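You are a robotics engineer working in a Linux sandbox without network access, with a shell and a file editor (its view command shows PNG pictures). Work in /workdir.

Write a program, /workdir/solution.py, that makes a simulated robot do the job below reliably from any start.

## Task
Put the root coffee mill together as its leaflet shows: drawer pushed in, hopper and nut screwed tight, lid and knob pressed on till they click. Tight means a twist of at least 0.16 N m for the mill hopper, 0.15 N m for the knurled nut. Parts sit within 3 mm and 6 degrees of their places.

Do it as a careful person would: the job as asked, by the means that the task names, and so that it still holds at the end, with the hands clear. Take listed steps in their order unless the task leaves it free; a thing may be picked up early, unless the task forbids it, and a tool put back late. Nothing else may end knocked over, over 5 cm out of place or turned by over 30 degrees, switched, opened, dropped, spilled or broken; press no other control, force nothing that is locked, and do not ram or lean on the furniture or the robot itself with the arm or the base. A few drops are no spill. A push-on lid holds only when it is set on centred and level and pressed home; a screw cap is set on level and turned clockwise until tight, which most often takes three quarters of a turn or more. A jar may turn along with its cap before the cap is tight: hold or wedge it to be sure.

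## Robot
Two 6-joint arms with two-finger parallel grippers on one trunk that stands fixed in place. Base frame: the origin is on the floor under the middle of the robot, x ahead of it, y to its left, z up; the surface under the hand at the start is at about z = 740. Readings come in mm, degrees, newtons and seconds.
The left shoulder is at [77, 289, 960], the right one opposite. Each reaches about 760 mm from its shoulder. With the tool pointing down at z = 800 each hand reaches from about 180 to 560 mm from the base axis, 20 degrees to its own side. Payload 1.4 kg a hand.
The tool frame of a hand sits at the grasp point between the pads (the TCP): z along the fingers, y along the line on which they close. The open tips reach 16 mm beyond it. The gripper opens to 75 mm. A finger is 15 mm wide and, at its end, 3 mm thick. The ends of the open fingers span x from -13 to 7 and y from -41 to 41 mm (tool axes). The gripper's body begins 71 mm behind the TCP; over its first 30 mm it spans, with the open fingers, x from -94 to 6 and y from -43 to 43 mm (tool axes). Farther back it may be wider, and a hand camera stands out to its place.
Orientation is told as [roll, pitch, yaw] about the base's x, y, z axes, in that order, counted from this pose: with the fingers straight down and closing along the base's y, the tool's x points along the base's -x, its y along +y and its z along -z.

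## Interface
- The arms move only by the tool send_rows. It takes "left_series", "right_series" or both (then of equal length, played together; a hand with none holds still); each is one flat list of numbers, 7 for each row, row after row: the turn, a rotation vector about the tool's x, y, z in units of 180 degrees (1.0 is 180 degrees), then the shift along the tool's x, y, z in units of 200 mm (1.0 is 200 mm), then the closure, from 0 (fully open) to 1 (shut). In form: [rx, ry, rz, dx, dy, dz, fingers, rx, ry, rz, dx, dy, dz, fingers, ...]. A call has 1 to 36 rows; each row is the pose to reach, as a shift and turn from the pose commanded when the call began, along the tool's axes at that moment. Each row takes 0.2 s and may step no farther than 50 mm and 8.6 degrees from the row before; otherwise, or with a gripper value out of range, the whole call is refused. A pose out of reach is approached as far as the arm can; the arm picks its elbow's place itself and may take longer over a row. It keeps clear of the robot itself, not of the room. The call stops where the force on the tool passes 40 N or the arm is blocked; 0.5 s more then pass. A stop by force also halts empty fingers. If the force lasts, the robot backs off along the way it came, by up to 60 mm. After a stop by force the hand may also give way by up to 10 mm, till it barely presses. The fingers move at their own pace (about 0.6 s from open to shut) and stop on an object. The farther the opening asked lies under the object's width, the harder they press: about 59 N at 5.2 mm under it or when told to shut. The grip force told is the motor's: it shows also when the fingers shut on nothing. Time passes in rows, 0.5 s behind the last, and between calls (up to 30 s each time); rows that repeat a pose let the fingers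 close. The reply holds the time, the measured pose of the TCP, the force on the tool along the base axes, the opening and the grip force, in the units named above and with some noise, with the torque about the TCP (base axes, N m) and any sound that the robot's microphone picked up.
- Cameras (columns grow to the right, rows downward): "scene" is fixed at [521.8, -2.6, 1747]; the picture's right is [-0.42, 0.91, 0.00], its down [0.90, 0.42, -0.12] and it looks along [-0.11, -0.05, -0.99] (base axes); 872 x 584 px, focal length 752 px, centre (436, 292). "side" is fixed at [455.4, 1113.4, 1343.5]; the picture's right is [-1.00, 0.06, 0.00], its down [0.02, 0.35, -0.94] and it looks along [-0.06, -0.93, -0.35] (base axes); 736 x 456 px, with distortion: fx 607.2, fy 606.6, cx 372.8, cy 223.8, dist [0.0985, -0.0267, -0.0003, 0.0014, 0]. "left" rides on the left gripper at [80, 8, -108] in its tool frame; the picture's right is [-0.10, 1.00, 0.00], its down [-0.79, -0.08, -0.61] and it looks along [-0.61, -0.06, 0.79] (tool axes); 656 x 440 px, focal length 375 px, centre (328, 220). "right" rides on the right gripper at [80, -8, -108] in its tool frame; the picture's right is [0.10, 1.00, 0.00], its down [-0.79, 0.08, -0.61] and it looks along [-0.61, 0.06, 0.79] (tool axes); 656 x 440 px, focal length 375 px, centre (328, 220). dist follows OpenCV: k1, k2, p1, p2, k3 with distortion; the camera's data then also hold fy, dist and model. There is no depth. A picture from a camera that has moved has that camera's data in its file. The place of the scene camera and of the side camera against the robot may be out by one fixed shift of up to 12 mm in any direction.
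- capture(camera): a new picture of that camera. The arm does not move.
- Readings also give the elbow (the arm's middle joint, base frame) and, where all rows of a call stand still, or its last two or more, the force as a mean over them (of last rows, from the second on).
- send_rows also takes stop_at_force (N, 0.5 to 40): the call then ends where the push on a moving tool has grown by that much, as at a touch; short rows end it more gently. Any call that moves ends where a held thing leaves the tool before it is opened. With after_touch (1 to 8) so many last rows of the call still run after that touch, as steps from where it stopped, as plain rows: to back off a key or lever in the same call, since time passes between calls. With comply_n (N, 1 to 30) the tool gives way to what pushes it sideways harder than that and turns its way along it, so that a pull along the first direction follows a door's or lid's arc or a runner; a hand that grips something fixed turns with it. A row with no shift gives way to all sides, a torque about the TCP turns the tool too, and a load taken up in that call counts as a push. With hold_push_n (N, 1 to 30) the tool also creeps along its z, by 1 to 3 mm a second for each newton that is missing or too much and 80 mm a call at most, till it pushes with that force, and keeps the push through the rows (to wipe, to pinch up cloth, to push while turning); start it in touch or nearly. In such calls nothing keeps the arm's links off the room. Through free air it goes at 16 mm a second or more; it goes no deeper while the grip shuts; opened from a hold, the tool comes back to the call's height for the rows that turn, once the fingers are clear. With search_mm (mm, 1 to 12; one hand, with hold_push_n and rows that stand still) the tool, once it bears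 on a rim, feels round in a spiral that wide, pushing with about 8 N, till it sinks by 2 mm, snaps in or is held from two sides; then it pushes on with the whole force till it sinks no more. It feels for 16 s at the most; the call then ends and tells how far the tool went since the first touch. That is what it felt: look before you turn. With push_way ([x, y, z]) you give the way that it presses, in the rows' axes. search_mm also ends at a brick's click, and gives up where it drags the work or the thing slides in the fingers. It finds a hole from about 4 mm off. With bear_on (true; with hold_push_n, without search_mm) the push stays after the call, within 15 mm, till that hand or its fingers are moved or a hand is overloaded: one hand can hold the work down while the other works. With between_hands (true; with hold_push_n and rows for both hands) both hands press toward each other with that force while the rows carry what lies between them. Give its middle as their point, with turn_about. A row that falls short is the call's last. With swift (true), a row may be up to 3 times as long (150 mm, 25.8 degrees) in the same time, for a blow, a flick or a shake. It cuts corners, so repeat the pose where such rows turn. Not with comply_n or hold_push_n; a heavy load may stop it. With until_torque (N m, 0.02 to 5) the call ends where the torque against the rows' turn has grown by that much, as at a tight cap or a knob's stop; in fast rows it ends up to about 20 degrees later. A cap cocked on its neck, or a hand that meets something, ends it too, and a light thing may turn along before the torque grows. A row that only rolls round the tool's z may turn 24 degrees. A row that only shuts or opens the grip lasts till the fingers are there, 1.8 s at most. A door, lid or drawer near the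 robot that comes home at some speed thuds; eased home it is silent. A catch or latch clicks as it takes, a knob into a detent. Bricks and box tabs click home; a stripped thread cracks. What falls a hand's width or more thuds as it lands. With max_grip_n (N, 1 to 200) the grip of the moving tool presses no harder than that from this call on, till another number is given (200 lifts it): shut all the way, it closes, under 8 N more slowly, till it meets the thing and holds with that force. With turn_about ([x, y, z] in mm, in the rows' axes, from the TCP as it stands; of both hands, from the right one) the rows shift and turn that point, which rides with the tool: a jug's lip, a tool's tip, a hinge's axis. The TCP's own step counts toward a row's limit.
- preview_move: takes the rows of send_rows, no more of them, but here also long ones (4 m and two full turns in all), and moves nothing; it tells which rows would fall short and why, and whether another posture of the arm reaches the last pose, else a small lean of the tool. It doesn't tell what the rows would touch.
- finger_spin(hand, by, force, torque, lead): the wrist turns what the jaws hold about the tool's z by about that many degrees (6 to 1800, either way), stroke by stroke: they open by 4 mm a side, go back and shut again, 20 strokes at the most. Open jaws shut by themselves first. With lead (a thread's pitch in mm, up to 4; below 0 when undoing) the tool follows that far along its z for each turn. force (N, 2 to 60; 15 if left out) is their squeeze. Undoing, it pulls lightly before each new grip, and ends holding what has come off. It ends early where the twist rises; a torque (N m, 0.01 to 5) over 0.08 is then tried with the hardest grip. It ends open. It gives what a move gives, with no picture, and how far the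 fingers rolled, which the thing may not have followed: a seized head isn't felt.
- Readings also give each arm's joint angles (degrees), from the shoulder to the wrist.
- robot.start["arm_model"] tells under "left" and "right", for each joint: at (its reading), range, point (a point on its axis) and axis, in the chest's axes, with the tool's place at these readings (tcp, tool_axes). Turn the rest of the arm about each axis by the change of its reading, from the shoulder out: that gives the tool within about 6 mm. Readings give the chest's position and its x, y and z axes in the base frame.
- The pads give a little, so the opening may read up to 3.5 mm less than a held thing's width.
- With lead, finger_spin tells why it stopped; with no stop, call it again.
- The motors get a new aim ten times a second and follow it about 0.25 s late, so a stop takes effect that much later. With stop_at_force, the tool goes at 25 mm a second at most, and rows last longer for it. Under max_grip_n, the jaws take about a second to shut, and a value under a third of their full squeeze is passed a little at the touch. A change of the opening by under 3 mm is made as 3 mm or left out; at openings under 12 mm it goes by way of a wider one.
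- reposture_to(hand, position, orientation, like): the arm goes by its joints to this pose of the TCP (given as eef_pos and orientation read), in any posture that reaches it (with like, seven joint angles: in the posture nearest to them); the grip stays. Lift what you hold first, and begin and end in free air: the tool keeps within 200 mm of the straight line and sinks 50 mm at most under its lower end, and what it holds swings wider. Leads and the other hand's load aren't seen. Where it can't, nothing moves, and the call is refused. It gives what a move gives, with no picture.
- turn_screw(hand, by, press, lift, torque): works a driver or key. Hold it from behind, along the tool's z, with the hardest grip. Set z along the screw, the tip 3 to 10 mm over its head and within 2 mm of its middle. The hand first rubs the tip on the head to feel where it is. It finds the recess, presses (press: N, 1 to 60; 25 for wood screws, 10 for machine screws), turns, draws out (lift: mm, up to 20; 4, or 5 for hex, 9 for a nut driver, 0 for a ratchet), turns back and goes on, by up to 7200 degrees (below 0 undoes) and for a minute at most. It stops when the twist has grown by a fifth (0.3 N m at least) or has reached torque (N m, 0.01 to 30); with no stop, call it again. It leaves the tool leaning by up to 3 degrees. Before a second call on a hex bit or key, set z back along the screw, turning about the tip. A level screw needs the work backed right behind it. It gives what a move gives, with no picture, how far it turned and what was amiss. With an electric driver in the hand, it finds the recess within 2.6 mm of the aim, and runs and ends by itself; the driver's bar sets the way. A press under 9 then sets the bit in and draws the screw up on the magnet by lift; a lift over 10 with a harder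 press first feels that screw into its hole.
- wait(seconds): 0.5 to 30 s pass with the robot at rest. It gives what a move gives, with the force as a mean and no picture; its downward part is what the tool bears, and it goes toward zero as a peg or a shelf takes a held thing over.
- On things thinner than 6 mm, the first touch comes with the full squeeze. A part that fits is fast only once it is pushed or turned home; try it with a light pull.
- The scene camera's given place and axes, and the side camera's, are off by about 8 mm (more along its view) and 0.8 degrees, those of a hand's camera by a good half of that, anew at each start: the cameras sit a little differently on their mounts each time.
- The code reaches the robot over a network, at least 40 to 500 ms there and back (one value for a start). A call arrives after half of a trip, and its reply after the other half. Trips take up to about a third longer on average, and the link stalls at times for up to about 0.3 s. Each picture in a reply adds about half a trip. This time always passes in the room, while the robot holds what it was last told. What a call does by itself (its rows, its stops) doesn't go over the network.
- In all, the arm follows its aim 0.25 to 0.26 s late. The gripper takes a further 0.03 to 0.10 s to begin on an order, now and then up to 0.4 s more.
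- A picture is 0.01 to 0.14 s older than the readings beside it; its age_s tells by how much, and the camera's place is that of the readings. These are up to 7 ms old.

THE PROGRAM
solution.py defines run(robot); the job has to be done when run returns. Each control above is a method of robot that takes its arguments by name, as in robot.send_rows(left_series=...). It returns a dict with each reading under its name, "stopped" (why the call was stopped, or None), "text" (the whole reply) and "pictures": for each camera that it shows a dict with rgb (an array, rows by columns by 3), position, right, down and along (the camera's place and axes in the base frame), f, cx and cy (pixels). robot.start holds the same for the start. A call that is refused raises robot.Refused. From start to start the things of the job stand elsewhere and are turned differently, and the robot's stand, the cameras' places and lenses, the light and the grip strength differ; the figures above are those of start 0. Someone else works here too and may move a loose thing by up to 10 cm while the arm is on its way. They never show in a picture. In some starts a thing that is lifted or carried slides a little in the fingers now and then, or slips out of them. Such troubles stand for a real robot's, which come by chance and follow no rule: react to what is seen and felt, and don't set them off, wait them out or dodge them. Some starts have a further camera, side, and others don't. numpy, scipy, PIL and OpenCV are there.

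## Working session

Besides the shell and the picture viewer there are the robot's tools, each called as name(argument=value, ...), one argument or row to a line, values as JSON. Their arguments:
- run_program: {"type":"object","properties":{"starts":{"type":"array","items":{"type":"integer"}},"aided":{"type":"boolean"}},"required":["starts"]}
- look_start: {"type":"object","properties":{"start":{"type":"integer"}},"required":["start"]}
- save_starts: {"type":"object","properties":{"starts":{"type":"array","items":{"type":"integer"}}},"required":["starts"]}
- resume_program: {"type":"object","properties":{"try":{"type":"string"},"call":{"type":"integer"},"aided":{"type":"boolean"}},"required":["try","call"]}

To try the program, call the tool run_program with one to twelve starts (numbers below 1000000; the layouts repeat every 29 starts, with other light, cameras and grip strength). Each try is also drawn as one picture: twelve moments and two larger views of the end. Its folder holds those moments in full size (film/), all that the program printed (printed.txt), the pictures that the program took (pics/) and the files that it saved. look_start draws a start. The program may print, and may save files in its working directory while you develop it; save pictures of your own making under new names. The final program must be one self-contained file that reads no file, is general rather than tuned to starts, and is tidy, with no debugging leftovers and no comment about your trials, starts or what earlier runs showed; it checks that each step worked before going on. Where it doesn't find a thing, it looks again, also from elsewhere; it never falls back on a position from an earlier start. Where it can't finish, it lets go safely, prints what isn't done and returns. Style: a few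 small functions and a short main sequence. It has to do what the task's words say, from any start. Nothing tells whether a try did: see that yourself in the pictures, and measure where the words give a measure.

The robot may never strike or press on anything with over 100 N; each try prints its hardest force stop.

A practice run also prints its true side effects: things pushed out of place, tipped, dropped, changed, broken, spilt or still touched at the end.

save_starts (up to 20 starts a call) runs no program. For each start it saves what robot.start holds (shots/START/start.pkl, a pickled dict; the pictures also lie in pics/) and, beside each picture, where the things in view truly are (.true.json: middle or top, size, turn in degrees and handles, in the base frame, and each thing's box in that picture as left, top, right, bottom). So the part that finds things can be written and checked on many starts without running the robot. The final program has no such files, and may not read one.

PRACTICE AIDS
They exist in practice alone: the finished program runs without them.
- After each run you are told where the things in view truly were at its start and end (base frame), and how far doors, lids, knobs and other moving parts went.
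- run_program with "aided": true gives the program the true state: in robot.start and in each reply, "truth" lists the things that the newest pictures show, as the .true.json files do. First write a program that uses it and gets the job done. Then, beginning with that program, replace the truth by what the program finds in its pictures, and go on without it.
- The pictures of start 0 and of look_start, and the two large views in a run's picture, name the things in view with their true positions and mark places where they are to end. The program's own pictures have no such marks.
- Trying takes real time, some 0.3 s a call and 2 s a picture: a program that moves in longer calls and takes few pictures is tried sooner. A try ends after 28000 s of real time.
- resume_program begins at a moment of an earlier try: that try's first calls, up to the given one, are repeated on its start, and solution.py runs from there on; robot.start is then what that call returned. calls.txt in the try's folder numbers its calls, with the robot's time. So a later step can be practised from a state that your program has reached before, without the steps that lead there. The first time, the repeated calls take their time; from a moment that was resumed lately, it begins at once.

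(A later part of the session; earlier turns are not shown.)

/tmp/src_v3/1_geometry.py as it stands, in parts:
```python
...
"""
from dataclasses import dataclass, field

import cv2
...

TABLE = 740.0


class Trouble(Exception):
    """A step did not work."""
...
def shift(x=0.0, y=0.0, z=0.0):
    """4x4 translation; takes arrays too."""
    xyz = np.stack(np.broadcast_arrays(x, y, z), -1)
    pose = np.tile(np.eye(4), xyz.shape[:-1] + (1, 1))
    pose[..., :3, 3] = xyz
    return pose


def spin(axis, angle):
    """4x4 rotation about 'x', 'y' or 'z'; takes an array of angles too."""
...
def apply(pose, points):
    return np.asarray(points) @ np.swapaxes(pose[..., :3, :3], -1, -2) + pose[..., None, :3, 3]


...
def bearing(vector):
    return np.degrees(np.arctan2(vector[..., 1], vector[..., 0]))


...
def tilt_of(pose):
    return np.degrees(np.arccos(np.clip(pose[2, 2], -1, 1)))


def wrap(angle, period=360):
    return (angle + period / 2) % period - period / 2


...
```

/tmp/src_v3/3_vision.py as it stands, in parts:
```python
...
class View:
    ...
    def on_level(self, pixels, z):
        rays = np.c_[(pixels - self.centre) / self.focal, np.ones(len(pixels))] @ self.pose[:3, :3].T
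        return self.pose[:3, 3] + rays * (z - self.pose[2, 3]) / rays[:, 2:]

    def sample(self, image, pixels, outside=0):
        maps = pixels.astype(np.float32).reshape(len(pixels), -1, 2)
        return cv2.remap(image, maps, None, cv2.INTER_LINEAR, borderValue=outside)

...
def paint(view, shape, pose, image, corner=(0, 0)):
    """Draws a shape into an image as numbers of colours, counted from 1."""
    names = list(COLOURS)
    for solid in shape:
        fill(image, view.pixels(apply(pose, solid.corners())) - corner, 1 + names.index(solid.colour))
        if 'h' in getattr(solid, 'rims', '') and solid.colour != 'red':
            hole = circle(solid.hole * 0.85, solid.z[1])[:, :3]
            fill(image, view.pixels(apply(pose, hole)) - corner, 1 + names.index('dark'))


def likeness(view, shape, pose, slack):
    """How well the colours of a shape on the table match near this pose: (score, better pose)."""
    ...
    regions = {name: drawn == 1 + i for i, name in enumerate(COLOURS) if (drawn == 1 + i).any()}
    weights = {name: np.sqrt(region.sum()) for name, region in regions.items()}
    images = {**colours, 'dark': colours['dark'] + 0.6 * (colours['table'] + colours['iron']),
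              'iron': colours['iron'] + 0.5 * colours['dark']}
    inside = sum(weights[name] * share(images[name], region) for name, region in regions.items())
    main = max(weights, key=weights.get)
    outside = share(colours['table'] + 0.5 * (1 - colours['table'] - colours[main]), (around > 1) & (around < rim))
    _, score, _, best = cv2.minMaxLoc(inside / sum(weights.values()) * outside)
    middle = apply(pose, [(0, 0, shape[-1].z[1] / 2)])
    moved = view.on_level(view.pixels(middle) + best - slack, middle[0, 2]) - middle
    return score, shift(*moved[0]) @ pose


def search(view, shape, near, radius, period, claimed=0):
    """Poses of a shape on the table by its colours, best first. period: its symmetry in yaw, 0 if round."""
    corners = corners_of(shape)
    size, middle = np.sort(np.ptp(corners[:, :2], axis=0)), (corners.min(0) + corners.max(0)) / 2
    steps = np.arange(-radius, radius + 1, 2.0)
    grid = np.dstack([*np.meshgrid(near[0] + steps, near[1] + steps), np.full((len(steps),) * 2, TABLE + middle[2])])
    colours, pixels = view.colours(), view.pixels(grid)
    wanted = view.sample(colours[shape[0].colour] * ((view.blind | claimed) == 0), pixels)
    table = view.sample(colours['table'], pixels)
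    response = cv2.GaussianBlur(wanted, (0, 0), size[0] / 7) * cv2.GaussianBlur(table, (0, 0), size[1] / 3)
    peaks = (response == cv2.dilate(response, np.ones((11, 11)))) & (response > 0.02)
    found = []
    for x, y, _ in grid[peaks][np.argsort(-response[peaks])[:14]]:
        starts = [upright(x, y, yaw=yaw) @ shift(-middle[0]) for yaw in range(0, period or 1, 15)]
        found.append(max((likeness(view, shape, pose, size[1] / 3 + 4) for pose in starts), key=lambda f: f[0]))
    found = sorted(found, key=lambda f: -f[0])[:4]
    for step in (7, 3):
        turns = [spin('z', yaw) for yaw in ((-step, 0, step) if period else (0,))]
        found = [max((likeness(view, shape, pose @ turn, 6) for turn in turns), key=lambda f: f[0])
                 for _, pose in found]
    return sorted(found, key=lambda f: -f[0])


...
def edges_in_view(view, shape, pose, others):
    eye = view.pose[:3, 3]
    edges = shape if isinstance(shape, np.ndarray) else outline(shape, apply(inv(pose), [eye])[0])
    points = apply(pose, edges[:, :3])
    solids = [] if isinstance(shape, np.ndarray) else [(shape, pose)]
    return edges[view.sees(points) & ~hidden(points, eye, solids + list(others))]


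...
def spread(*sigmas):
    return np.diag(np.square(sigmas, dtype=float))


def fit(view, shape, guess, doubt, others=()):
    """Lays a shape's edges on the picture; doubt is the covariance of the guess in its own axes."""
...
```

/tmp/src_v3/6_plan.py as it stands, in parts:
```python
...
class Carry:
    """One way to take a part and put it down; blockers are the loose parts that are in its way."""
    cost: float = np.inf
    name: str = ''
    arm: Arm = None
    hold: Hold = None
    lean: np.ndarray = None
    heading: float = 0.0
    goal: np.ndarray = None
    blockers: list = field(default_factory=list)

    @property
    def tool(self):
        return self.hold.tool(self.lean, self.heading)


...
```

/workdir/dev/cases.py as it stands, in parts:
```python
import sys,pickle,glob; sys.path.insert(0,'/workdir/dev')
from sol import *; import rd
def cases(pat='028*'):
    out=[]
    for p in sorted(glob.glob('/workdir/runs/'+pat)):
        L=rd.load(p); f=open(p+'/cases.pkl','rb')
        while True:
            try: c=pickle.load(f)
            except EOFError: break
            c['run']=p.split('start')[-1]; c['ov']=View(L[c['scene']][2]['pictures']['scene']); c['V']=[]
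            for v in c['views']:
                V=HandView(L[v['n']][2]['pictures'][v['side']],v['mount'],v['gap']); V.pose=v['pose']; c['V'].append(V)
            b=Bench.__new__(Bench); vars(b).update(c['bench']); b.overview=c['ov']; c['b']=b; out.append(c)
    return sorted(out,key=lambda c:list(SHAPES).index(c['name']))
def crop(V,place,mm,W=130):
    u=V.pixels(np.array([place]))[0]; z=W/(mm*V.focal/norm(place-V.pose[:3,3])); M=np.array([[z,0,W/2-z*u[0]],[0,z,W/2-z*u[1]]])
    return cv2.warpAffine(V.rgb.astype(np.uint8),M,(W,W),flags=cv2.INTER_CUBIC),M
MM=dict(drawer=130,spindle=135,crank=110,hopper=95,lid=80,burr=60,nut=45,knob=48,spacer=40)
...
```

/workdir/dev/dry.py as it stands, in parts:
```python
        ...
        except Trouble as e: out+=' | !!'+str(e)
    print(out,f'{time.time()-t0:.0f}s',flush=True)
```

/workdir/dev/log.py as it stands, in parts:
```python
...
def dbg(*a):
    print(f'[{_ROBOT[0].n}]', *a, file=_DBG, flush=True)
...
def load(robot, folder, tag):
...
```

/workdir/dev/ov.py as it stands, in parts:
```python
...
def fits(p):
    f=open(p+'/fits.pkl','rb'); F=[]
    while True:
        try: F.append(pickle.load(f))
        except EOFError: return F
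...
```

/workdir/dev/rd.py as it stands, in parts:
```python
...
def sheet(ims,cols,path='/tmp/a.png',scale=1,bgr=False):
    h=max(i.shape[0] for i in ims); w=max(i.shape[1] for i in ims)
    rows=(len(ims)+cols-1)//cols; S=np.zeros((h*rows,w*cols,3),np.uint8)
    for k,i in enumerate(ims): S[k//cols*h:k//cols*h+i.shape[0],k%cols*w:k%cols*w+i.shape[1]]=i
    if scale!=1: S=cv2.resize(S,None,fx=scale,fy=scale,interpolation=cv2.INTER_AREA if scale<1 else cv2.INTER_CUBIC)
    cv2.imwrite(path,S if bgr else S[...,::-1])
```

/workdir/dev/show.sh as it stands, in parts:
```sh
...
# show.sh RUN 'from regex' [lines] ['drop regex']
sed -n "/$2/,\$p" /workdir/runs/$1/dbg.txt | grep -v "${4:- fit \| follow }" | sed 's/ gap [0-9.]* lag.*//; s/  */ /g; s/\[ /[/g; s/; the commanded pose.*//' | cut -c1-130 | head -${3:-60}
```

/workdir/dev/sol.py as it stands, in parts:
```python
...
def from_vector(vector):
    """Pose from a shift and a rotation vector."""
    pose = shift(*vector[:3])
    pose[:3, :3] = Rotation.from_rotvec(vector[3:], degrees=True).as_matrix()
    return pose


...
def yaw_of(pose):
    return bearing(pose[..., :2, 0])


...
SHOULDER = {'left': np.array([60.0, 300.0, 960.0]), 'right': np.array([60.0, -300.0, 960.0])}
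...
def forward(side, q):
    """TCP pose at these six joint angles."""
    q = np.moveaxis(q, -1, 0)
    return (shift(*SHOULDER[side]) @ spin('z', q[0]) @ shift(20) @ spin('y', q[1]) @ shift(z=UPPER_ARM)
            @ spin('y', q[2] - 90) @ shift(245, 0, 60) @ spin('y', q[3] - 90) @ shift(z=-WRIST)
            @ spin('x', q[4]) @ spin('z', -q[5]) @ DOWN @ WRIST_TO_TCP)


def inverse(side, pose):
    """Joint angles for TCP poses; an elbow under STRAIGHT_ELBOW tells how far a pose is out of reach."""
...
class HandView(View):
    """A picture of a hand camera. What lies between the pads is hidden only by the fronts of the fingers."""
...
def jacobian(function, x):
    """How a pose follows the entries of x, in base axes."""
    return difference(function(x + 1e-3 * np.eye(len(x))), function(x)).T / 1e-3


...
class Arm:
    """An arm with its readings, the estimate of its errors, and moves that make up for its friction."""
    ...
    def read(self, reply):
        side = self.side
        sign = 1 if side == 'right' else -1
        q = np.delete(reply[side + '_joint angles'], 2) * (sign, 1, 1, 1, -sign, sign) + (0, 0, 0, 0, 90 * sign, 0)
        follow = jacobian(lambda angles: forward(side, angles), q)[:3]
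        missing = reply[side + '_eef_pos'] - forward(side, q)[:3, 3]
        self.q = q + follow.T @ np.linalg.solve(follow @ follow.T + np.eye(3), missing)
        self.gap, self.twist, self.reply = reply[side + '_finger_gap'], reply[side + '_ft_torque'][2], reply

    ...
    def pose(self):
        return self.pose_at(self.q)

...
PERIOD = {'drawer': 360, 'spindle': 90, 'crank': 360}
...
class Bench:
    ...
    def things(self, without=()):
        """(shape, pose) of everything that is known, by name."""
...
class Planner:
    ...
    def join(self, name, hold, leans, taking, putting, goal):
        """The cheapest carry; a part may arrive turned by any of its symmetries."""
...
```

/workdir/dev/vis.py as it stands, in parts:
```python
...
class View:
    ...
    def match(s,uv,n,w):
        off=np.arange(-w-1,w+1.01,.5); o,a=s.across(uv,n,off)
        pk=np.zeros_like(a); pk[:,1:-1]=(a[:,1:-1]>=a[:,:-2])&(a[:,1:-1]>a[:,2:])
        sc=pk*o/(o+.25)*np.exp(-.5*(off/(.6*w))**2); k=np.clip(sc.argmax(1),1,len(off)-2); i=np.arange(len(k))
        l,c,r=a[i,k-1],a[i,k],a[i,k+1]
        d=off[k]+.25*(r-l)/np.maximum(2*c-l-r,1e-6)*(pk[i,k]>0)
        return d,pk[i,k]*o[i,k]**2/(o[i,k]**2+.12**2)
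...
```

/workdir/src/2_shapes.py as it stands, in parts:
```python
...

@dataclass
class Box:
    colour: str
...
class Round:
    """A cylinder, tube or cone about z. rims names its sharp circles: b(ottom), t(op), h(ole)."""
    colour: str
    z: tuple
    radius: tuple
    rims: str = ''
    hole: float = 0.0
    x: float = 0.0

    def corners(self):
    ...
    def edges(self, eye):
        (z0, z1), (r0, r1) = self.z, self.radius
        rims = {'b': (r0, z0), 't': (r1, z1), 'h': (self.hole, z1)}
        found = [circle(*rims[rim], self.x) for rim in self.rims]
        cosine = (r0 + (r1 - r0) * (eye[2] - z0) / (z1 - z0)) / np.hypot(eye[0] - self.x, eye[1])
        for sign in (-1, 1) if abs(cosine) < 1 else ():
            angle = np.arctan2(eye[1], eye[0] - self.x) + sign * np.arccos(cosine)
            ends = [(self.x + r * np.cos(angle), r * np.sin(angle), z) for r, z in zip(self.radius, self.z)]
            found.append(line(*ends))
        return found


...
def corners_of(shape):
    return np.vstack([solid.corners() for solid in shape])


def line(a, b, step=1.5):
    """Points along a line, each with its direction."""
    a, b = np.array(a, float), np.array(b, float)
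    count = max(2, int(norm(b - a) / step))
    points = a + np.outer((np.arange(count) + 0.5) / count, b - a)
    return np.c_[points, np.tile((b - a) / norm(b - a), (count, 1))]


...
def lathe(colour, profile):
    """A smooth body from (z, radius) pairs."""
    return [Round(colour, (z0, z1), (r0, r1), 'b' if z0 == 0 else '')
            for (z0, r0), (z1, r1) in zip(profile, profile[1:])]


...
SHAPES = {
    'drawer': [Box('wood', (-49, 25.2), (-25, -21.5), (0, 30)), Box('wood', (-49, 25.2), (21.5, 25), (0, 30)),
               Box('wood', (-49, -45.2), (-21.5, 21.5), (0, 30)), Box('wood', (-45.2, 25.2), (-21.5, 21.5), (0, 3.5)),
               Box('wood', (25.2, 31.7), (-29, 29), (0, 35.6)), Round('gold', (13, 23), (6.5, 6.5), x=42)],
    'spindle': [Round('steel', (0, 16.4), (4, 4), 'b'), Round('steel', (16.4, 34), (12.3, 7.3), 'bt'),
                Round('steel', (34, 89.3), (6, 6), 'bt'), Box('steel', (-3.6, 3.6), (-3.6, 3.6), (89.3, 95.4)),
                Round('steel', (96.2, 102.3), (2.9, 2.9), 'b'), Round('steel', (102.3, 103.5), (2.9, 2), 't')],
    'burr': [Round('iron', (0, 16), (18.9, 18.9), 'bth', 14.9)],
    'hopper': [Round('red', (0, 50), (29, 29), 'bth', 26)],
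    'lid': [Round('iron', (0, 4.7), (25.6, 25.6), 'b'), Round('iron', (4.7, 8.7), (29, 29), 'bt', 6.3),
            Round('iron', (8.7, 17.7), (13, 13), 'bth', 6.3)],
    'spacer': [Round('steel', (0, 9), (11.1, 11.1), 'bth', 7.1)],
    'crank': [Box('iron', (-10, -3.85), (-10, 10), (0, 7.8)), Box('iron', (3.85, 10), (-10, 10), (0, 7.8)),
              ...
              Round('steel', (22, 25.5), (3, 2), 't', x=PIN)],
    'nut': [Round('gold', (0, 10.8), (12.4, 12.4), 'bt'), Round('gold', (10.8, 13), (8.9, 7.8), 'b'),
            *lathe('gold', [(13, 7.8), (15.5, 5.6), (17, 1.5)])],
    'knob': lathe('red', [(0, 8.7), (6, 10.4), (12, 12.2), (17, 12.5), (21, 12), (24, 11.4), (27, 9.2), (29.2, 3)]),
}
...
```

View /tmp/a.png

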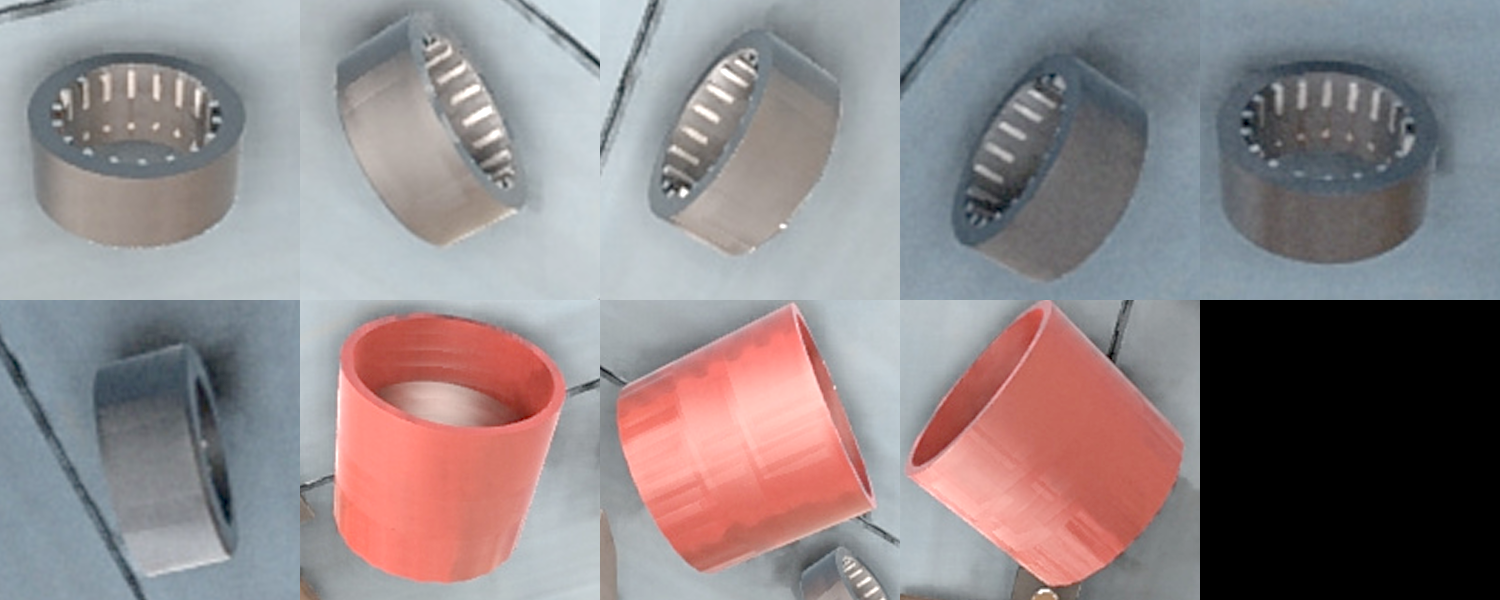

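```bash
cd /workdir; python3 - <<'E'
def sub(p,a,b,n=1):
    s=open(p).read(); assert s.count(a)>=1,(p,a); open(p,'w').write(s.replace(a,b) if n==0 else s.replace(a,b,n))
p='src/2_shapes.py'
sub(p,"rims names its sharp circles: b(ottom), t(op), h(ole).","rims names its sharp circles: b(ottom), t(op), h(ole), u(nderside's hole).")
sub(p,"'h': (self.hole, z1)}","'h': (self.hole, z1), 'u': (self.hole, z0)}")
sub(p,"""def line(a, b, step=1.5):""",'''def middle_of(shape):
    corners = corners_of(shape)
    return (corners.min(0) + corners.max(0)) / 2


def resting(shape, place, turns):
    """Poses of a shape that rests on the table with its middle over a place, turned like these poses."""
    poses = shift(*-turns[..., :3, 3].T) @ turns @ shift(*-middle_of(shape))
    return shift(*place[:2], TABLE - apply(poses, corners_of(shape))[..., 2].min(-1)) @ poses


def line(a, b, step=1.5):''')
sub(p,"""    return [Round(colour, (z0, z1), (r0, r1), 'b' if z0 == 0 else '')
            for (z0, r0), (z1, r1) in zip(profile, profile[1:])]""","""    return [Round(colour, (z0, z1), (r0, r1)) for (z0, r0), (z1, r1) in zip(profile, profile[1:])]""")
sub(p,"'burr': [Round('iron', (0, 16), (18.9, 18.9), 'bth', 14.9)]","'burr': [Round('iron', (0, 16), (18.9, 18.9), 'bthu', 14.9)]")
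sub(p,"'hopper': [Round('red', (0, 50), (29, 29), 'bth', 26)]","'hopper': [Round('red', (0, 20), (29, 29), 'bu', 23.3), Round('red', (20, 50), (29, 29), 'th', 26)]")
sub(p,"Round('iron', (0, 4.7), (25.6, 25.6), 'b')","Round('iron', (0, 4.7), (25.6, 25.6), 'bu', 6.3)")
sub(p,"(11.1, 11.1), 'bth', 7.1)","(11.1, 11.1), 'bthu', 7.1)")
sub(p,"Round('gold', (0, 10.8), (12.4, 12.4), 'bt')","Round('gold', (0, 10.8), (12.4, 12.4), 'btu', 3.3)")
sub(p,"'knob': lathe('red', [(0, 8.7), (6, 10.4), (12, 12.2), (17, 12.5), (21, 12), (24, 11.4), (27, 9.2), (29.2, 3)]),",
"""'knob': [Round('red', (0, 6), (8.7, 10.4), 'bu', 3.3),
             *lathe('red', [(6, 10.4), (12, 12.2), (17, 12.5), (21, 12), (24, 11.4), (27, 9.2), (29.2, 3)])],""")
p='src/3_vision.py'
sub(p,"if 'h' in getattr(solid, 'rims', '') and solid.colour != 'red':","if 'h' in getattr(solid, 'rims', '') and solid.colour != 'red' and stands(pose):")
sub(p,"middle = apply(pose, [(0, 0, shape[-1].z[1] / 2)])","middle = apply(pose, [middle_of(shape)])")
s=open(p).read(); a=s.index("def search("); b=s.index("@dataclass\nclass Fit")
s=s[:a]+'''def search(view, shape, near, radius, turns, claimed=0):
    """Scores and poses of a shape on the table by its colours, best first; turns are the ways in which it may lie."""
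    narrow, wide, height = np.ptp(apply(turns[0], corners_of(shape)), axis=0)
    narrow, wide = sorted((narrow, wide))
    steps = np.arange(-radius, radius + 1, 2.0)
    grid = np.dstack([*np.meshgrid(near[0] + steps, near[1] + steps), np.full((len(steps),) * 2, TABLE + height / 2)])
    colours, pixels = view.colours(), view.pixels(grid)
    wanted = view.sample(colours[shape[0].colour] * ((view.blind | claimed) == 0), pixels)
    table = view.sample(colours['table'], pixels)
    response = cv2.GaussianBlur(wanted, (0, 0), narrow / 7) * cv2.GaussianBlur(table, (0, 0), wide / 3)
    peaks = (response == cv2.dilate(response, np.ones((11, 11)))) & (response > 0.02)

    def likeliest(place, options, slack):
        return max((likeness(view, shape, pose, slack) for pose in resting(shape, place, options)), key=first)

    found = [likeliest(place, turns, wide / 3 + 4) for place in grid[peaks][np.argsort(-response[peaks])[:14]]]
    found = sorted(found, key=first, reverse=True)[:4]
    for yaws in [(-7, 0, 7), (-3, 0, 3)] if len(turns) > 1 else [(0,)] * 2:
        found = [likeliest(apply(pose, [middle_of(shape)])[0], spin('z', yaws) @ pose, 6) for _, pose in found]
    return sorted(found, key=first, reverse=True)


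'''+s[b:]
open(p,'w').write(s)
p='src/1_geometry.py'
sub(p,"""def wrap(angle, period=360):
    return (angle + period / 2) % period - period / 2
""",'''def stands(pose):
    return tilt_of(pose) < 25


def wrap(angle, period=360):
    return (angle + period / 2) % period - period / 2
''')
sub(p,"np.clip(pose[2, 2], -1, 1)","np.clip(pose[..., 2, 2], -1, 1)")
sub(p,"from dataclasses import dataclass, field\n","from dataclasses import dataclass, replace\nfrom operator import itemgetter\n")
sub(p,"TABLE = 740.0\n","TABLE = 740.0\nUP = np.array([0, 0, 1.0])\nfirst = itemgetter(0)\n")
sub('src/6_plan.py',"blockers: list = field(default_factory=list)","blockers: tuple = ()")
E
dev/build.sh; cat > /tmp/st.py <<'E'
import sys,time; sys.path.insert(0,'/workdir/dev')
from cases import *
STANCES = {'drawer': [(0, 0), (90, 0), (180, 0), (-90, 0), (0, -90)], 'crank': [(0, 0), (90, 0), (180, 13), (-90, 0)],
           'spindle': [(0, 95), (0, 78)], 'spacer': [(0, 0), (0, 45), (0, 90)]}
def ways(name):
    st=STANCES.get(name,[(0,t) for t in range(0,181,30)]); out=[]
    for roll,dip in st:
        n=18 if name in PERIOD else max(1,round(14*np.sin(np.radians(dip))))
        out+=list(spin('z',np.arange(n)*360/n)@spin('x',roll)@spin('y',dip))
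    return np.array(out)
def freedom(name,pose,place,turn):
    shape=SHAPES[name]; R=pose[:3,:3]; D=np.zeros((6,6)); D[:3,:3]=R.T@spread(place,place,place/3)@R
    D[3:,3:]=spread(turn,turn,turn if name in ('drawer','crank') else 0.01)
    F=np.eye(6); F[:3,3:]=np.cross(np.eye(3),middle_of(shape))*np.radians(1)*-1
    F[:3,3:]=-np.radians(1)*np.cross(np.eye(3),middle_of(shape)).T
    return F@D@F.T
def settled(view,shape,pose):
    mid=apply(pose,[middle_of(shape)]); z=apply(resting(shape,(0,0),pose),[middle_of(shape)])[0,2]
    return resting(shape,view.on_level(view.pixels(mid),z)[0],pose)
ims=[]
for c in cases():
    if c['name'] not in sys.argv[1:]: continue
    name,b=c['name'],c['b']; shape=SHAPES[name]; t0=time.time(); W=ways(name)
    f=search(c['ov'],shape,c['place'],100,W); sc=f'{f[0][0]:.2f} d={norm(apply(f[0][1],[middle_of(shape)])[0,:2]-c["place"][:2]):.0f} t{tilt_of(f[0][1]):.0f}' if f else '-'
    print(name,c['run'],'true',c['truth']['tilt'],'scene',sc,end=' ')
    if not c['V']: print(); continue
    V=c['V'][0]; others=list(b.things([name,'shelf','leaflet']).values())
    f=search(V,shape,c['place'],40,W)
    if not f: print('none'); continue
    place=apply(f[0][1],[middle_of(shape)])[0]
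    G=sorted([likeness(V,shape,p,10) for p in resting(shape,place,W)],key=first,reverse=True)[:24]
    R=[]
    for _,g in G:
        a=fit(V,shape,g,freedom(name,g,2.5,9),others); p=settled(V,shape,a.pose); R.append([(a.support-0.3)*a.count,p,a,likeness(V,shape,p,1)[0]])
    R=sorted(R,key=first,reverse=True)[:10]
    for r in R:
        for U in c['V'][1:2]:
            a=fit(U,shape,r[1],freedom(name,r[1],3,3),others); r+=[(a.support-0.3)*a.count,a,likeness(U,shape,a.pose,1)[0]]
    print(f'{time.time()-t0:.0f}s'); last=[]
    R=sorted(R,key=lambda r:-(r[0]+(r[4] if len(r)>4 else 0)))
    for r in R:
        if any(norm(r[1][:3,2]-l[:3,2])<0.3 and (name not in PERIOD or name=='spindle' or norm(r[1][:3,0]-l[:3,0])<0.3) for l in last) or len(last)>=3: continue
        last.append(r[1]); print(f'    t{tilt_of(r[1]):.0f} b{bearing(r[1][:3,2]):.0f} A {r[0]:.0f} s{r[2].support:.2f} l{r[3]:.2f}', f'B {r[4]:.0f} s{r[5].support:.2f} l{r[6]:.2f}' if len(r)>4 else '')
    for U,a in zip(c['V'],(R[0][2],R[0][5]) if len(R[0])>4 else (R[0][2],)):
        im,M=crop(U,c['place'],MM[name]*1.1,170)
        for u in U.pixels(apply(a.pose,edges_in_view(U,shape,a.pose,others)[:,:3]))*M[0,0]+M[:,2]:
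            if 0<=u[0]<169 and 0<=u[1]<169: im[int(round(u[1])),int(round(u[0]))]=(0,255,0)
        ims.append(im)
rd.sheet(ims,8,f'/tmp/{sys.argv[1]}.png')
E
export OMP_NUM_THREADS=1; python3 /tmp/st.py drawer spindle hopper crank spacer > /tmp/o1.txt 2>&1 & python3 /tmp/st.py burr lid nut knob > /tmp/o2.txt 2>&1; wait; cat /tmp/o1.txt /tmp/o2.txt
```

```text
drawer 0 true 0 scene 0.62 d=2 t0 
drawer 12 true 0 scene 0.70 d=3 t180 12s
    t1 b-14 A 213 s0.64 l0.62 B 193 s0.62 l0.62
    t1 b-18 A 102 s0.47 l0.50 B 85 s0.45 l0.46
    t103 b-106 A 50 s0.41 l0.32 B 100 s0.51 l0.33
drawer 2 true 0 scene 0.52 d=9 t0 
spindle 0 true 95 scene 0.43 d=5 t78 9s
    t93 b172 A 76 s0.55 l0.61 B 71 s0.55 l0.56
    t71 b180 A -6 s0.28 l0.55 B 6 s0.32 l0.51
    t92 b-7 A -13 s0.25 l0.52 B -13 s0.26 l0.49
spindle 12 true 95 scene 0.54 d=1 t95 9s
    t94 b-154 A 39 s0.44 l0.54 B 53 s0.56 l0.52
    t83 b-135 A -18 s0.20 l0.22 B 24 s0.41 l0.49
    t88 b27 A -21 s0.21 l0.44 B -13 s0.25 l0.43
spindle 3 true 77 scene 0.48 d=3 t95 9s
    t74 b-154 A 51 s0.47 l0.57 B 63 s0.50 l0.51
    t106 b26 A -17 s0.24 l0.40 B -14 s0.25 l0.40
    t85 b-138 A -7 s0.26 l0.25 B -48 s0.15 l0.19
hopper 12 true 90 scene 0.70 d=5 t60 8s
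    t90 b148 A 156 s0.70 l0.76 B 128 s0.62 l0.76
    t94 b-30 A 23 s0.36 l0.74 B 101 s0.56 l0.77
    t108 b-123 A 10 s0.33 l0.61 B 90 s0.53 l0.73
hopper 2 true 0 scene 0.58 d=9 t0 8s
    t0 b84 A 142 s0.66 l0.75 B 116 s0.59 l0.73
    t179 b-110 A 29 s0.38 l0.77 B 46 s0.42 l0.73
    t90 b28 A 2 s0.31 l0.59 B -51 s0.16 l0.53
hopper 3 true 0 scene 0.63 d=2 t180 8s
    t0 b-55 A 207 s0.83 l0.70 B 192 s0.79 l0.54
    t180 b132 A 106 s0.58 l0.70 B 98 s0.56 l0.54
    t91 b-148 A -33 s0.22 l0.61 B -14 s0.26 l0.47
spacer 0 true 180 scene 0.62 d=3 t0 7s
    t2 b4 A 20 s0.43 l0.57 B 32 s0.51 l0.60
    t41 b130 A 9 s0.36 l0.33 B -1 s0.29 l0.36
    t22 b-31 A -0 s0.30 l0.50 B 5 s0.33 l0.53
spacer 12 true 180 scene 0.74 d=3 t0 6s
    t0 b12 A 56 s0.67 l0.46 
    t78 b-161 A 9 s0.36 l0.28 
    t103 b20 A 6 s0.34 l0.28 
spacer 2 true 0 scene 0.76 d=1 t0 
spacer 3 true 180 scene 0.71 d=3 t0 7s
    t2 b139 A 51 s0.63 l0.70 B 68 s0.74 l0.65
    t56 b-127 A 28 s0.48 l0.47 B 5 s0.33 l0.45
    t124 b52 A 27 s0.47 l0.47 B 4 s0.33 l0.45
crank 0 true 90 scene 0.59 d=1 t90 
crank 12 true 167 scene 0.56 d=4 t167 12s
    t166 b106 A 40 s0.44 l0.56 B 62 s0.53 l0.59
    t4 b-61 A -11 s0.27 l0.54 B 23 s0.37 l0.54
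    t83 b15 A -24 s0.22 l0.29 B 7 s0.32 l0.21
crank 2 true 0 scene 0.69 d=2 t0 11s
    t1 b-14 A 85 s0.56 l0.55 B 67 s0.52 l0.57
    t169 b175 A 30 s0.40 l0.48 B 20 s0.37 l0.49
    t106 b76 A -1 s0.30 l0.45 B 7 s0.33 l0.48
burr 0 true 0 scene 0.42 d=2 t0 
burr 12 true 90 scene 0.46 d=3 t90 8s
    t91 b165 A 40 s0.46 l0.55 B 11 s0.35 l0.55
    t89 b-15 A 39 s0.45 l0.55 B 9 s0.34 l0.55
    t137 b9 A -17 s0.24 l0.51 B -18 s0.23 l0.44
burr 2 true 90 scene 0.56 d=5 t90 7s
    t89 b180 A 47 s0.50 l0.59 B 45 s0.48 l0.46
    t91 b-0 A 47 s0.50 l0.59 B 36 s0.44 l0.46
    t130 b-144 A -3 s0.29 l0.56 B -32 s0.17 l0.39
burr 3 true 90 scene 0.42 d=3 t90 7s
    t90 b179 A 55 s0.53 l0.58 B 37 s0.46 l0.62
    t90 b-1 A 55 s0.53 l0.58 B 36 s0.45 l0.62
    t73 b-6 A 6 s0.34 l0.52 B -13 s0.24 l0.53
lid 0 true 0 scene 0.60 d=2 t0 8s
    t0 b-31 A 154 s0.73 l0.56 B 150 s0.72 l0.59
    t174 b-11 A -9 s0.28 l0.56 B 31 s0.38 l0.57
    t149 b52 A -18 s0.25 l0.53 B -21 s0.24 l0.57
lid 12 true 0 scene 0.75 d=2 t0 8s
    t1 b-58 A 135 s0.65 l0.68 B 103 s0.57 l0.55
    t176 b-141 A -7 s0.28 l0.65 B -11 s0.26 l0.47
    t75 b62 A -27 s0.22 l0.56 B -65 s0.12 l0.23
lid 2 true 0 scene 0.65 d=6 t0 8s
    t1 b84 A 111 s0.61 l0.49 B 143 s0.71 l0.55
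    t175 b-124 A -10 s0.27 l0.47 B 4 s0.31 l0.54
    t24 b110 A -16 s0.25 l0.48 B -12 s0.27 l0.54
lid 3 true 0 scene 0.53 d=5 t0 9s
    t0 b67 A 161 s0.76 l0.55 B 141 s0.70 l0.53
    t24 b179 A -15 s0.26 l0.51 B 19 s0.35 l0.53
    t178 b-45 A -9 s0.27 l0.54 B 1 s0.30 l0.54
nut 0 true 90 scene 0.64 d=3 t90 8s
    t89 b105 A 37 s0.58 l0.67 B 34 s0.56 l0.77
    t91 b-75 A 15 s0.40 l0.65 B 24 s0.46 l0.77
    t164 b-43 A 9 s0.37 l0.58 B 7 s0.35 l0.76
nut 12 true 146 scene 0.68 d=3 t60 7s
    t146 b0 A 41 s0.62 l0.67 B 28 s0.54 l0.71
    t34 b178 A 21 s0.44 l0.67 B 16 s0.41 l0.70
    t133 b-107 A 23 s0.47 l0.60 B -8 s0.24 l0.69
nut 2 true 0 scene 0.75 d=6 t120 
nut 3 true 90 scene 0.68 d=3 t90 5s
    t93 b-165 A 31 s0.51 l0.76 
    t123 b66 A 24 s0.49 l0.74 
    t87 b16 A 18 s0.44 l0.76 
knob 0 true 74 scene 0.52 d=4 t150 
knob 2 true 145 scene 0.72 d=3 t90 4s
    t148 b-91 A 18 s0.52 l0.32 
    t112 b173 A 7 s0.57 l0.33 
    t121 b30 A 4 s0.42 l0.33 
knob 3 true 145 scene 0.77 d=5 t150 
```

```bash
cd /workdir; cat > /tmp/sq.py <<'E'
import sys,time; sys.path.insert(0,'/workdir/dev')
from sol import *; import rd,ov,pickle,re
ims=[]
for run in ('026_start0','026_start1','026_start4','026_start6'):
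    p='/workdir/runs/'+run; L=rd.load(p); F=ov.fits(p); d=pickle.load(open(p+'/ck_6.pkl','rb')); mill=d['bench']['mill']; fitted=d['bench']['fitted']
    ns=[int(m.group(1)) for l in open(p+'/dbg.txt') for m in [re.match(r'\[(\d+)\]\s+SEEN (spindle|burr|lid|spacer)',l)] if m]
    for n in ns:
        f=[x for x in F if x['n']==n][-1]; side=list(L[n][2]['pictures'])[0]; a=d['arms'][side=='right']
        V=HandView(L[n][2]['pictures'][side],a['mount'],L[n][2].get(side+'_finger_gap',40)); V.pose=f['view']
        pose=fitted['spindle']; top=SHAPES['spindle'][2:]; top=[Round('steel',(80,89.3),(6,6),'t')]+top[1:]
        tip=apply(pose,[(0,0,93)])[0]; S=[]
        for yaw in range(-45,45,10):
            g=fit(V,top,pose@spin('z',yaw),spread(0.7,0.7,0.7,.05,.05,5)); S.append(((g.support-.2)*g.count,wrap(yaw_of(inv(pose)@g.pose),90),g))
        S.sort(key=first,reverse=True); other=[s for s in S if abs(wrap(s[1]-S[0][1],90))>12]
        ray=tip-V.pose[:3,3]
        print(run,n,f['name'],f'dist {norm(ray):.0f} el {np.degrees(np.arccos(-ray[2]/norm(ray))):.0f} n{S[0][2].count} best {S[0][0]:.0f} yaw {S[0][1]:.0f} | {other[0][0]:.0f} yaw {other[0][1]:.0f}')
        u=V.pixels(np.array([tip]))[0]; W=130; z=W/(30*V.focal/norm(ray)); M=np.array([[z,0,W/2-z*u[0]],[0,z,W/2-z*u[1]]]); im=cv2.warpAffine(V.rgb.astype(np.uint8),M,(W,W),flags=cv2.INTER_CUBIC)
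        cv2.putText(im,str(n),(2,12),0,0.45,(255,255,0),1); ims.append(im)
rd.sheet(ims,10)
E
OMP_NUM_THREADS=1 python3 /tmp/sq.py
```

```text
026_start0 96 spindle dist 151 el 49 n113 best 33 yaw 2 | 27 yaw -14
026_start0 121 burr dist 135 el 66 n111 best 37 yaw 1 | 28 yaw 36
026_start0 246 lid dist 163 el 45 n113 best 35 yaw 1 | 23 yaw -22
026_start0 271 spacer dist 169 el 42 n113 best 36 yaw 1 | 25 yaw -22
026_start1 108 spindle dist 145 el 60 n109 best 26 yaw 2 | 21 yaw -25
026_start1 147 burr dist 131 el 72 n109 best 15 yaw -2 | 13 yaw 24
026_start1 313 lid dist 154 el 60 n111 best 29 yaw -12 | 26 yaw 2
026_start1 340 spacer dist 156 el 56 n109 best 19 yaw -3 | 9 yaw 13
026_start4 92 spindle dist 136 el 74 n110 best 30 yaw -2 | 28 yaw 22
026_start4 125 burr dist 134 el 90 n119 best 30 yaw 4 | 30 yaw 16
026_start4 277 lid dist 163 el 49 n111 best 36 yaw -3 | 28 yaw 13
026_start4 305 spacer dist 167 el 48 n111 best 27 yaw 1 | 15 yaw 35
026_start6 102 spindle dist 150 el 42 n112 best 25 yaw -4 | 19 yaw 13
026_start6 133 burr dist 126 el 56 n113 best 31 yaw -1 | 19 yaw 35
026_start6 263 lid dist 158 el 46 n115 best 28 yaw -2 | 23 yaw -15
026_start6 294 spacer dist 171 el 31 n113 best 27 yaw 3 | 20 yaw -24
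026_start6 296 spacer dist 160 el 43 n111 best 30 yaw 1 | 20 yaw -32
```

View /tmp/a.png

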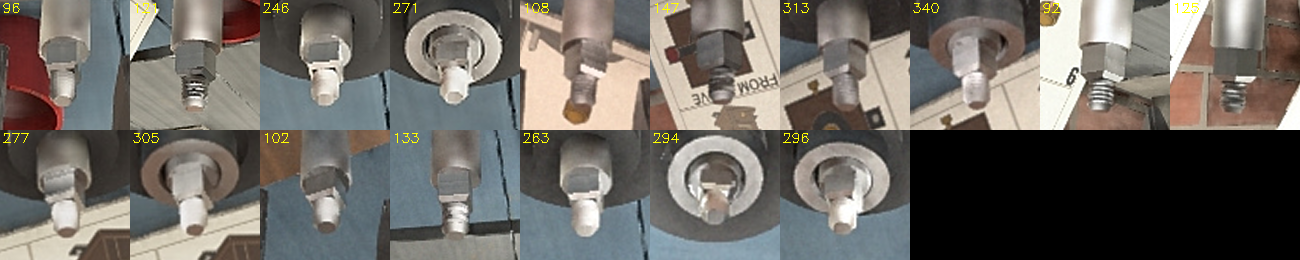

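```bash
cd /workdir; python3 - <<'E'
import re
for name in ('spindle','burr','hopper','lid','spacer','crank','nut','knob'):
  for run in (0,1,4,6):
    on=False; out=[]
    for l in open(f'runs/026_start{run}/dbg.txt'):
        if f' lower {name}' in l: on=True; out.append('|')
        elif on and (' leave ' in l or 'STEP' in l or 'TWIST' in l or 'PRESS' in l): on=False
        elif on and '   AT ' in l:
            v=re.search(r'AT \[([^\]]*)\]',l).group(1).split(); out.append(f'{float(v[2]):.0f}')
        elif on and 'contact' in l: out.append('v')
    print(name,run,' '.join(out).replace('v ','v')[:330])
E
```

```text
spindle 0 | 95 95 88 85 v64
spindle 1 | 98 98 79 91 84 v64
spindle 4 | 97 97 85 v64
spindle 6 | 99 99 83 84 86 88 v64
burr 0 | 177 178 175 99 95 v81
burr 1 | 168 168 180 178 100 92 97 92 97 v81
burr 4 | 170 170 174 180 176 95 95 92 v82
burr 6 | 177 177 172 174 101 92 96 v80
hopper 0 | 180 180 177 102 100 99 99 v89 v88
hopper 1 | 172 172 178 101 v86
hopper 4 | 178 178 103 97 v86
hopper 6 | 176 176 102 98 100 100 98 v86
lid 0 | 177 178 174 v144 v127
lid 1 | 173 173 173 v163 v164 171 164 v142 v126
lid 4 | 180 181 171 176 v147 v127
lid 6 | 181 181 174 v142 v130
spacer 0 | 181 181 170 173 v151 v142
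spacer 1 | 177 177 172 176 v153 v143
spacer 4 | 170 170 176 174 177 v152 v143
spacer 6 | 173 173 176 174 174 175 v154 v144
crank 0 | 178 178 173 v166 v154
crank 1 | 182 182 167 173 175 173 v157 v157 162 166 165 165 v158 v158 166 166 v159 v159 167 165 v160 v159 166 165 163 165 171 v166 v166 164 166 164 165 166 v158 v158 166 144 164 151 146 v145 | 173 173 168 183 171 178 v158 v157 163 165 169 v153
crank 4 | 174 174 170 177 172 177 v152
crank 6 | 176 176 172 v153
nut 0 | 177 177 175 v167
nut 1 | 167 167 175 v167
nut 4 | 174 175 177 v167
nut 6 | 176 176 178 176 179 175 v167
knob 0 | 181 181 186 186 184 v179 v179 186 183 v159 | 188 188 183 v179 v180 186 185 183 v165
knob 1 | 198 198 179 189 184 180 v164
knob 4 | 194 194 181 184 184 184 v181 v181 182 181 185 186 v165
knob 6 | 195 195 182 184 v163
```

```bash
cd /workdir; cat > /tmp/lag.py <<'E'
import sys,re; sys.path.insert(0,'/workdir/dev')
from sol import *; import rd,types
np.set_printoptions(precision=1,suppress=True,linewidth=170)
def table(run):
    L=rd.load('/workdir/runs/'+run,False); r=types.SimpleNamespace(start=L[0][2]); A={s:Arm(r,s) for s in SHOULDER}; cmd={s:forward(s,A[s].q) for s in A}; out=[]
    for n,(name,kw,o) in enumerate(L):
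        if name!='send_rows': continue
        for s in A:
            if s+'_series' in kw:
                rows=np.reshape(kw[s+'_series'],(-1,7)); q0=A[s].q; c0=inverse(s,cmd[s]); A[s].read(o)
                cmd[s]=cmd[s]@from_vector(np.r_[rows[-1,3:6]*200,rows[-1,:3]*180])
                if o['stopped'] or 'out of reach' in o['text']: cmd[s]=None; return out
                c=inverse(s,cmd[s]); out.append((n,s,len(rows),c,A[s].q,c-c0,A[s].q-q0,o[s+'_finger_gap']))
    return out
if __name__=='__main__':
    lo,hi=int(sys.argv[2]),int(sys.argv[3])
    for n,s,k,c,q,dc,dq,g in table(sys.argv[1]):
        if lo<=n<=hi: print(n,s[0],k,'q',q[1:4],'lag',c-q,'dc',dc[:4],'dq',dq[:4],'z',round(forward(s,q)[2,3]))
E
grep -n 'lower crank\|lower spindle\|lower burr' runs/026_start1/dbg.txt; python3 /tmp/lag.py 026_start1 92 104;  python3 /tmp/lag.py 026_start1 124 142
```

```text
121:[94] t=306 lower spindle
169:[124] t=413 lower burr
506:[357] t=1094 lower crank
757:[492] t=1500 lower crank
92 r 14 q [38.5 86.5 24.6] lag [ 0.  -0.6 -0.3 -0.5  0.3  0. ] dc [ 0.  -0.5 -0.5  1.4] dq [-0.1 -0.6 -0.9  1.6] z 847
94 r 23 q [47.3 55.5 43.1] lag [-0.   0.2 -1.4  0.2  0.   0.3] dc [ 20.2   9.6 -32.1  19.2] dq [ 20.3   8.8 -31.   18.5] z 920
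97 r 15 q [50.5 53.1 44.6] lag [-0.  -0.9 -0.7 -0.3 -0.1  0.1] dc [ 0.   2.2 -1.7  1. ] dq [ 0.   3.2 -2.4  1.5] z 901
99 r 14 q [47.8 55.9 42.6] lag [ 0.  -0.3 -0.6 -0.6 -0.  -0.1] dc [-0.  -2.2  2.9 -2.4] dq [-0.  -2.8  2.8 -2.1] z 914
101 r 14 q [49.7 53.7 44.1] lag [-0.1 -0.7 -0.8 -0.2  0.1 -0.2] dc [ 0.   1.5 -2.4  2. ] dq [ 0.1  1.9 -2.2  1.6] z 906
103 r 24 q [48.8 60.2 37.6] lag [-0.1 -0.1 -0.9 -0.3  0.3 -0.2] dc [-0.  -0.2  6.5 -6.6] dq [ 0.  -0.9  6.5 -6.5] z 886
124 l 26 q [45.5 53.  52.1] lag [ 0.  -0.7 -0.9 -0.3  0.   0.1] dc [-20.5   5.5 -46.5  41. ] dq [-20.5   5.9 -46.1  40.9] z 937
127 l 15 q [45.1 51.6 52.4] lag [-0.  -0.9  0.2 -0.7  0.2 -0.1] dc [ 0.4 -0.7 -0.3 -0.1] dq [ 0.5 -0.4 -1.4  0.3] z 949
129 l 14 q [44.3 53.3 51.8] lag [-0.1 -0.4 -0.5 -0.4  0.2  0. ] dc [-0.1 -0.2  1.  -0.3] dq [-0.  -0.8  1.7 -0.6] z 947
131 l 27 q [45.8 68.6 35. ] lag [ 0.1 -0.2 -0.4 -0.4  0.1 -0.1] dc [ -0.    1.7  15.3 -16.9] dq [ -0.2   1.5  15.3 -16.8] z 869
133 l 14 q [46.9 68.2 35.1] lag [-0.1 -0.5 -0.6 -0.   0.1  0.1] dc [-0.1  0.9 -0.6  0.5] dq [ 0.1  1.1 -0.4  0.1] z 860
135 l 14 q [46.8 67.6 35.2] lag [-0.  -0.3 -0.1 -0.2  0.2 -0.1] dc [-0.   0.  -0.2 -0.1] dq [-0.1 -0.1 -0.6  0.1] z 865
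137 l 14 q [46.7 68.6 35. ] lag [ 0.1 -0.3 -1.1  0.3  0.   0.2] dc [-0.1 -0.1  0.1  0.3] dq [-0.2 -0.   1.1 -0.2] z 860
139 l 14 q [46.1 68.7 34.3] lag [ 0.  -0.3 -0.4 -0.1  0.1 -0.1] dc [ 0.1 -0.5  0.7 -1.1] dq [ 0.2 -0.6  0.  -0.7] z 866
141 l 14 q [46.4 68.3 35.6] lag [ 0.1 -0.1 -0.8 -0.1 -0.   0.1] dc [-0.1  0.4 -0.8  1.2] dq [-0.2  0.3 -0.4  1.2] z 864
142 l 21 q [47.5 70.1 31.9] lag [-0.1 -0.1 -0.5  0.2  0.1 -0. ] dc [ 0.   1.1  2.1 -3.4] dq [ 0.3  1.1  1.8 -3.7] z 848
```

```bash
cd /workdir; cat > /tmp/lag2.py <<'E'
import sys,re,glob,itertools; sys.path.insert(0,'/tmp')
from lag import *
D=[]
for p in sorted(glob.glob('/workdir/runs/02[68]_*')):
    run=p.split('/')[-1]; free={int(m.group(1)):'contact' not in l for l in open(p+'/dbg.txt') for m in [re.match(r'\[(\d+)\]\s+follow',l)] if m}
    T=table(run)
    for s in SHOULDER: D.append([(free.get(n),c-q,abs(dc).max(),q,jacobian(lambda a:forward(s,a),q)[:3],g,dc,k) for n,side,k,c,q,dc,dq,g in T if side==s and (n in free or k>30)])
def run(noise,base,grow,boost,cap,model=None):
    E=[]
    for seq in D:
        d,P,acc=np.zeros(6),0.1,0
        for f,lag,move,q,J,g,dc,k in seq:
            acc+=move
            if f is None: continue
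            P+=base**2+(grow*acc)**2
            if f:
                e=lag-d-(model(q,dc) if model else 0); E.append((acc,q[2],*(J@e)))
                P+=boost*max(np.mean(e**2)-0.3**2,0); sh=min(P/(P+noise**2),cap if acc<10 else 1); d=d+sh*e; P*=1-sh
            acc=0
    E=np.array(E); o=[]
    for m in (E[:,0]<4,(E[:,0]>=4)&(E[:,0]<25),E[:,0]>=25): o+=[np.sqrt((E[m,4]**2).mean()),np.percentile(abs(E[m,4]),98),np.sqrt((E[m,2:4]**2).sum(1).mean())]
    return np.array(o)
np.set_printoptions(precision=2)
for a in [(0.13,.06,.02,1,1),(0.2,.06,.02,1,1),(0.3,.06,.02,1,1),(0.2,.06,.02,0,1),(0.2,.03,.01,0,1),(0.2,.03,.005,0,1),(0.3,.03,.005,0.3,1),(0.13,.06,.02,1,.5),(0.13,.06,.02,1,.3)]: print(a,run(*a))
# regress lag on direction and posture
R=[(lag,q,dc) for seq in D for f,lag,move,q,J,g,dc,k in seq if f]
lag,q,dc=map(np.array,zip(*R))
def feats(q,dc,j): r=np.radians(q); return np.stack([np.ones_like(r[...,0]),np.tanh(dc[...,j]/1.0),np.sin(r[...,1]),np.sin(r[...,1]+r[...,2]),np.sin(r[...,1]+r[...,2]+r[...,3])],-1)
W=[]
for j in range(6):
    X=feats(q,dc,j); w=np.linalg.lstsq(X,lag[:,j],rcond=None)[0]; W.append(w); print(j,w,lag[:,j].std().round(2),(lag[:,j]-X@w).std().round(2))
m=lambda q,dc:np.array([feats(q,dc,j)@W[j] for j in range(6)])
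for a in [(0.13,.06,.02,1,1),(0.2,.03,.01,0,1),(0.2,.03,.005,0,1)]: print(a,run(*a,m))
E
OMP_NUM_THREADS=1 python3 /tmp/lag2.py
```

```text
(0.13, 0.06, 0.02, 1, 1) [ 2.94  7.54  1.77  4.08 10.09  2.27  3.99  8.8   2.2 ]
(0.2, 0.06, 0.02, 1, 1) [ 2.91  7.34  1.73  4.06 10.05  2.26  4.01  8.78  2.19]
(0.3, 0.06, 0.02, 1, 1) [2.9  7.46 1.7  4.02 9.95 2.24 4.02 8.84 2.19]
(0.2, 0.06, 0.02, 0, 1) [ 2.9   7.79  1.71  4.03 10.04  2.26  4.02  8.78  2.2 ]
(0.2, 0.03, 0.01, 0, 1) [3.02 7.91 1.75 3.96 9.87 2.22 4.05 8.84 2.21]
(0.2, 0.03, 0.005, 0, 1) [3.12 8.21 1.78 3.83 9.77 2.15 4.01 8.69 2.16]
(0.3, 0.03, 0.005, 0.3, 1) [3.02 7.77 1.72 3.76 9.55 2.13 3.92 8.49 2.1 ]
(0.13, 0.06, 0.02, 1, 0.5) [ 2.86  7.71  1.69  4.06 10.09  2.27  4.02  8.8   2.22]
(0.13, 0.06, 0.02, 1, 0.3) [ 3.02  8.1   1.75  4.06 10.09  2.27  4.11  8.81  2.31]
0 [-0.11  0.05  0.    0.09  0.07] 0.1 0.09
1 [ 0.15  0.01 -0.66  0.11 -0.08] 0.37 0.29
2 [-0.16  0.   -0.14 -0.03 -0.04] 0.36 0.35
3 [ 0.01  0.03  0.04  0.08 -0.5 ] 0.35 0.31
4 [-0.03  0.06 -0.03  0.09  0.06] 0.13 0.12
5 [-0.14  0.06  0.04  0.1   0.05] 0.12 0.11
(0.13, 0.06, 0.02, 1, 1) [2.94 7.54 1.79 3.94 9.62 2.27 3.09 7.72 2.12]
(0.2, 0.03, 0.01, 0, 1) [3.   7.77 1.77 3.83 9.54 2.22 3.12 7.87 2.08]
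(0.2, 0.03, 0.005, 0, 1) [3.05 8.03 1.78 3.71 9.42 2.15 3.1  7.81 2.03]
```

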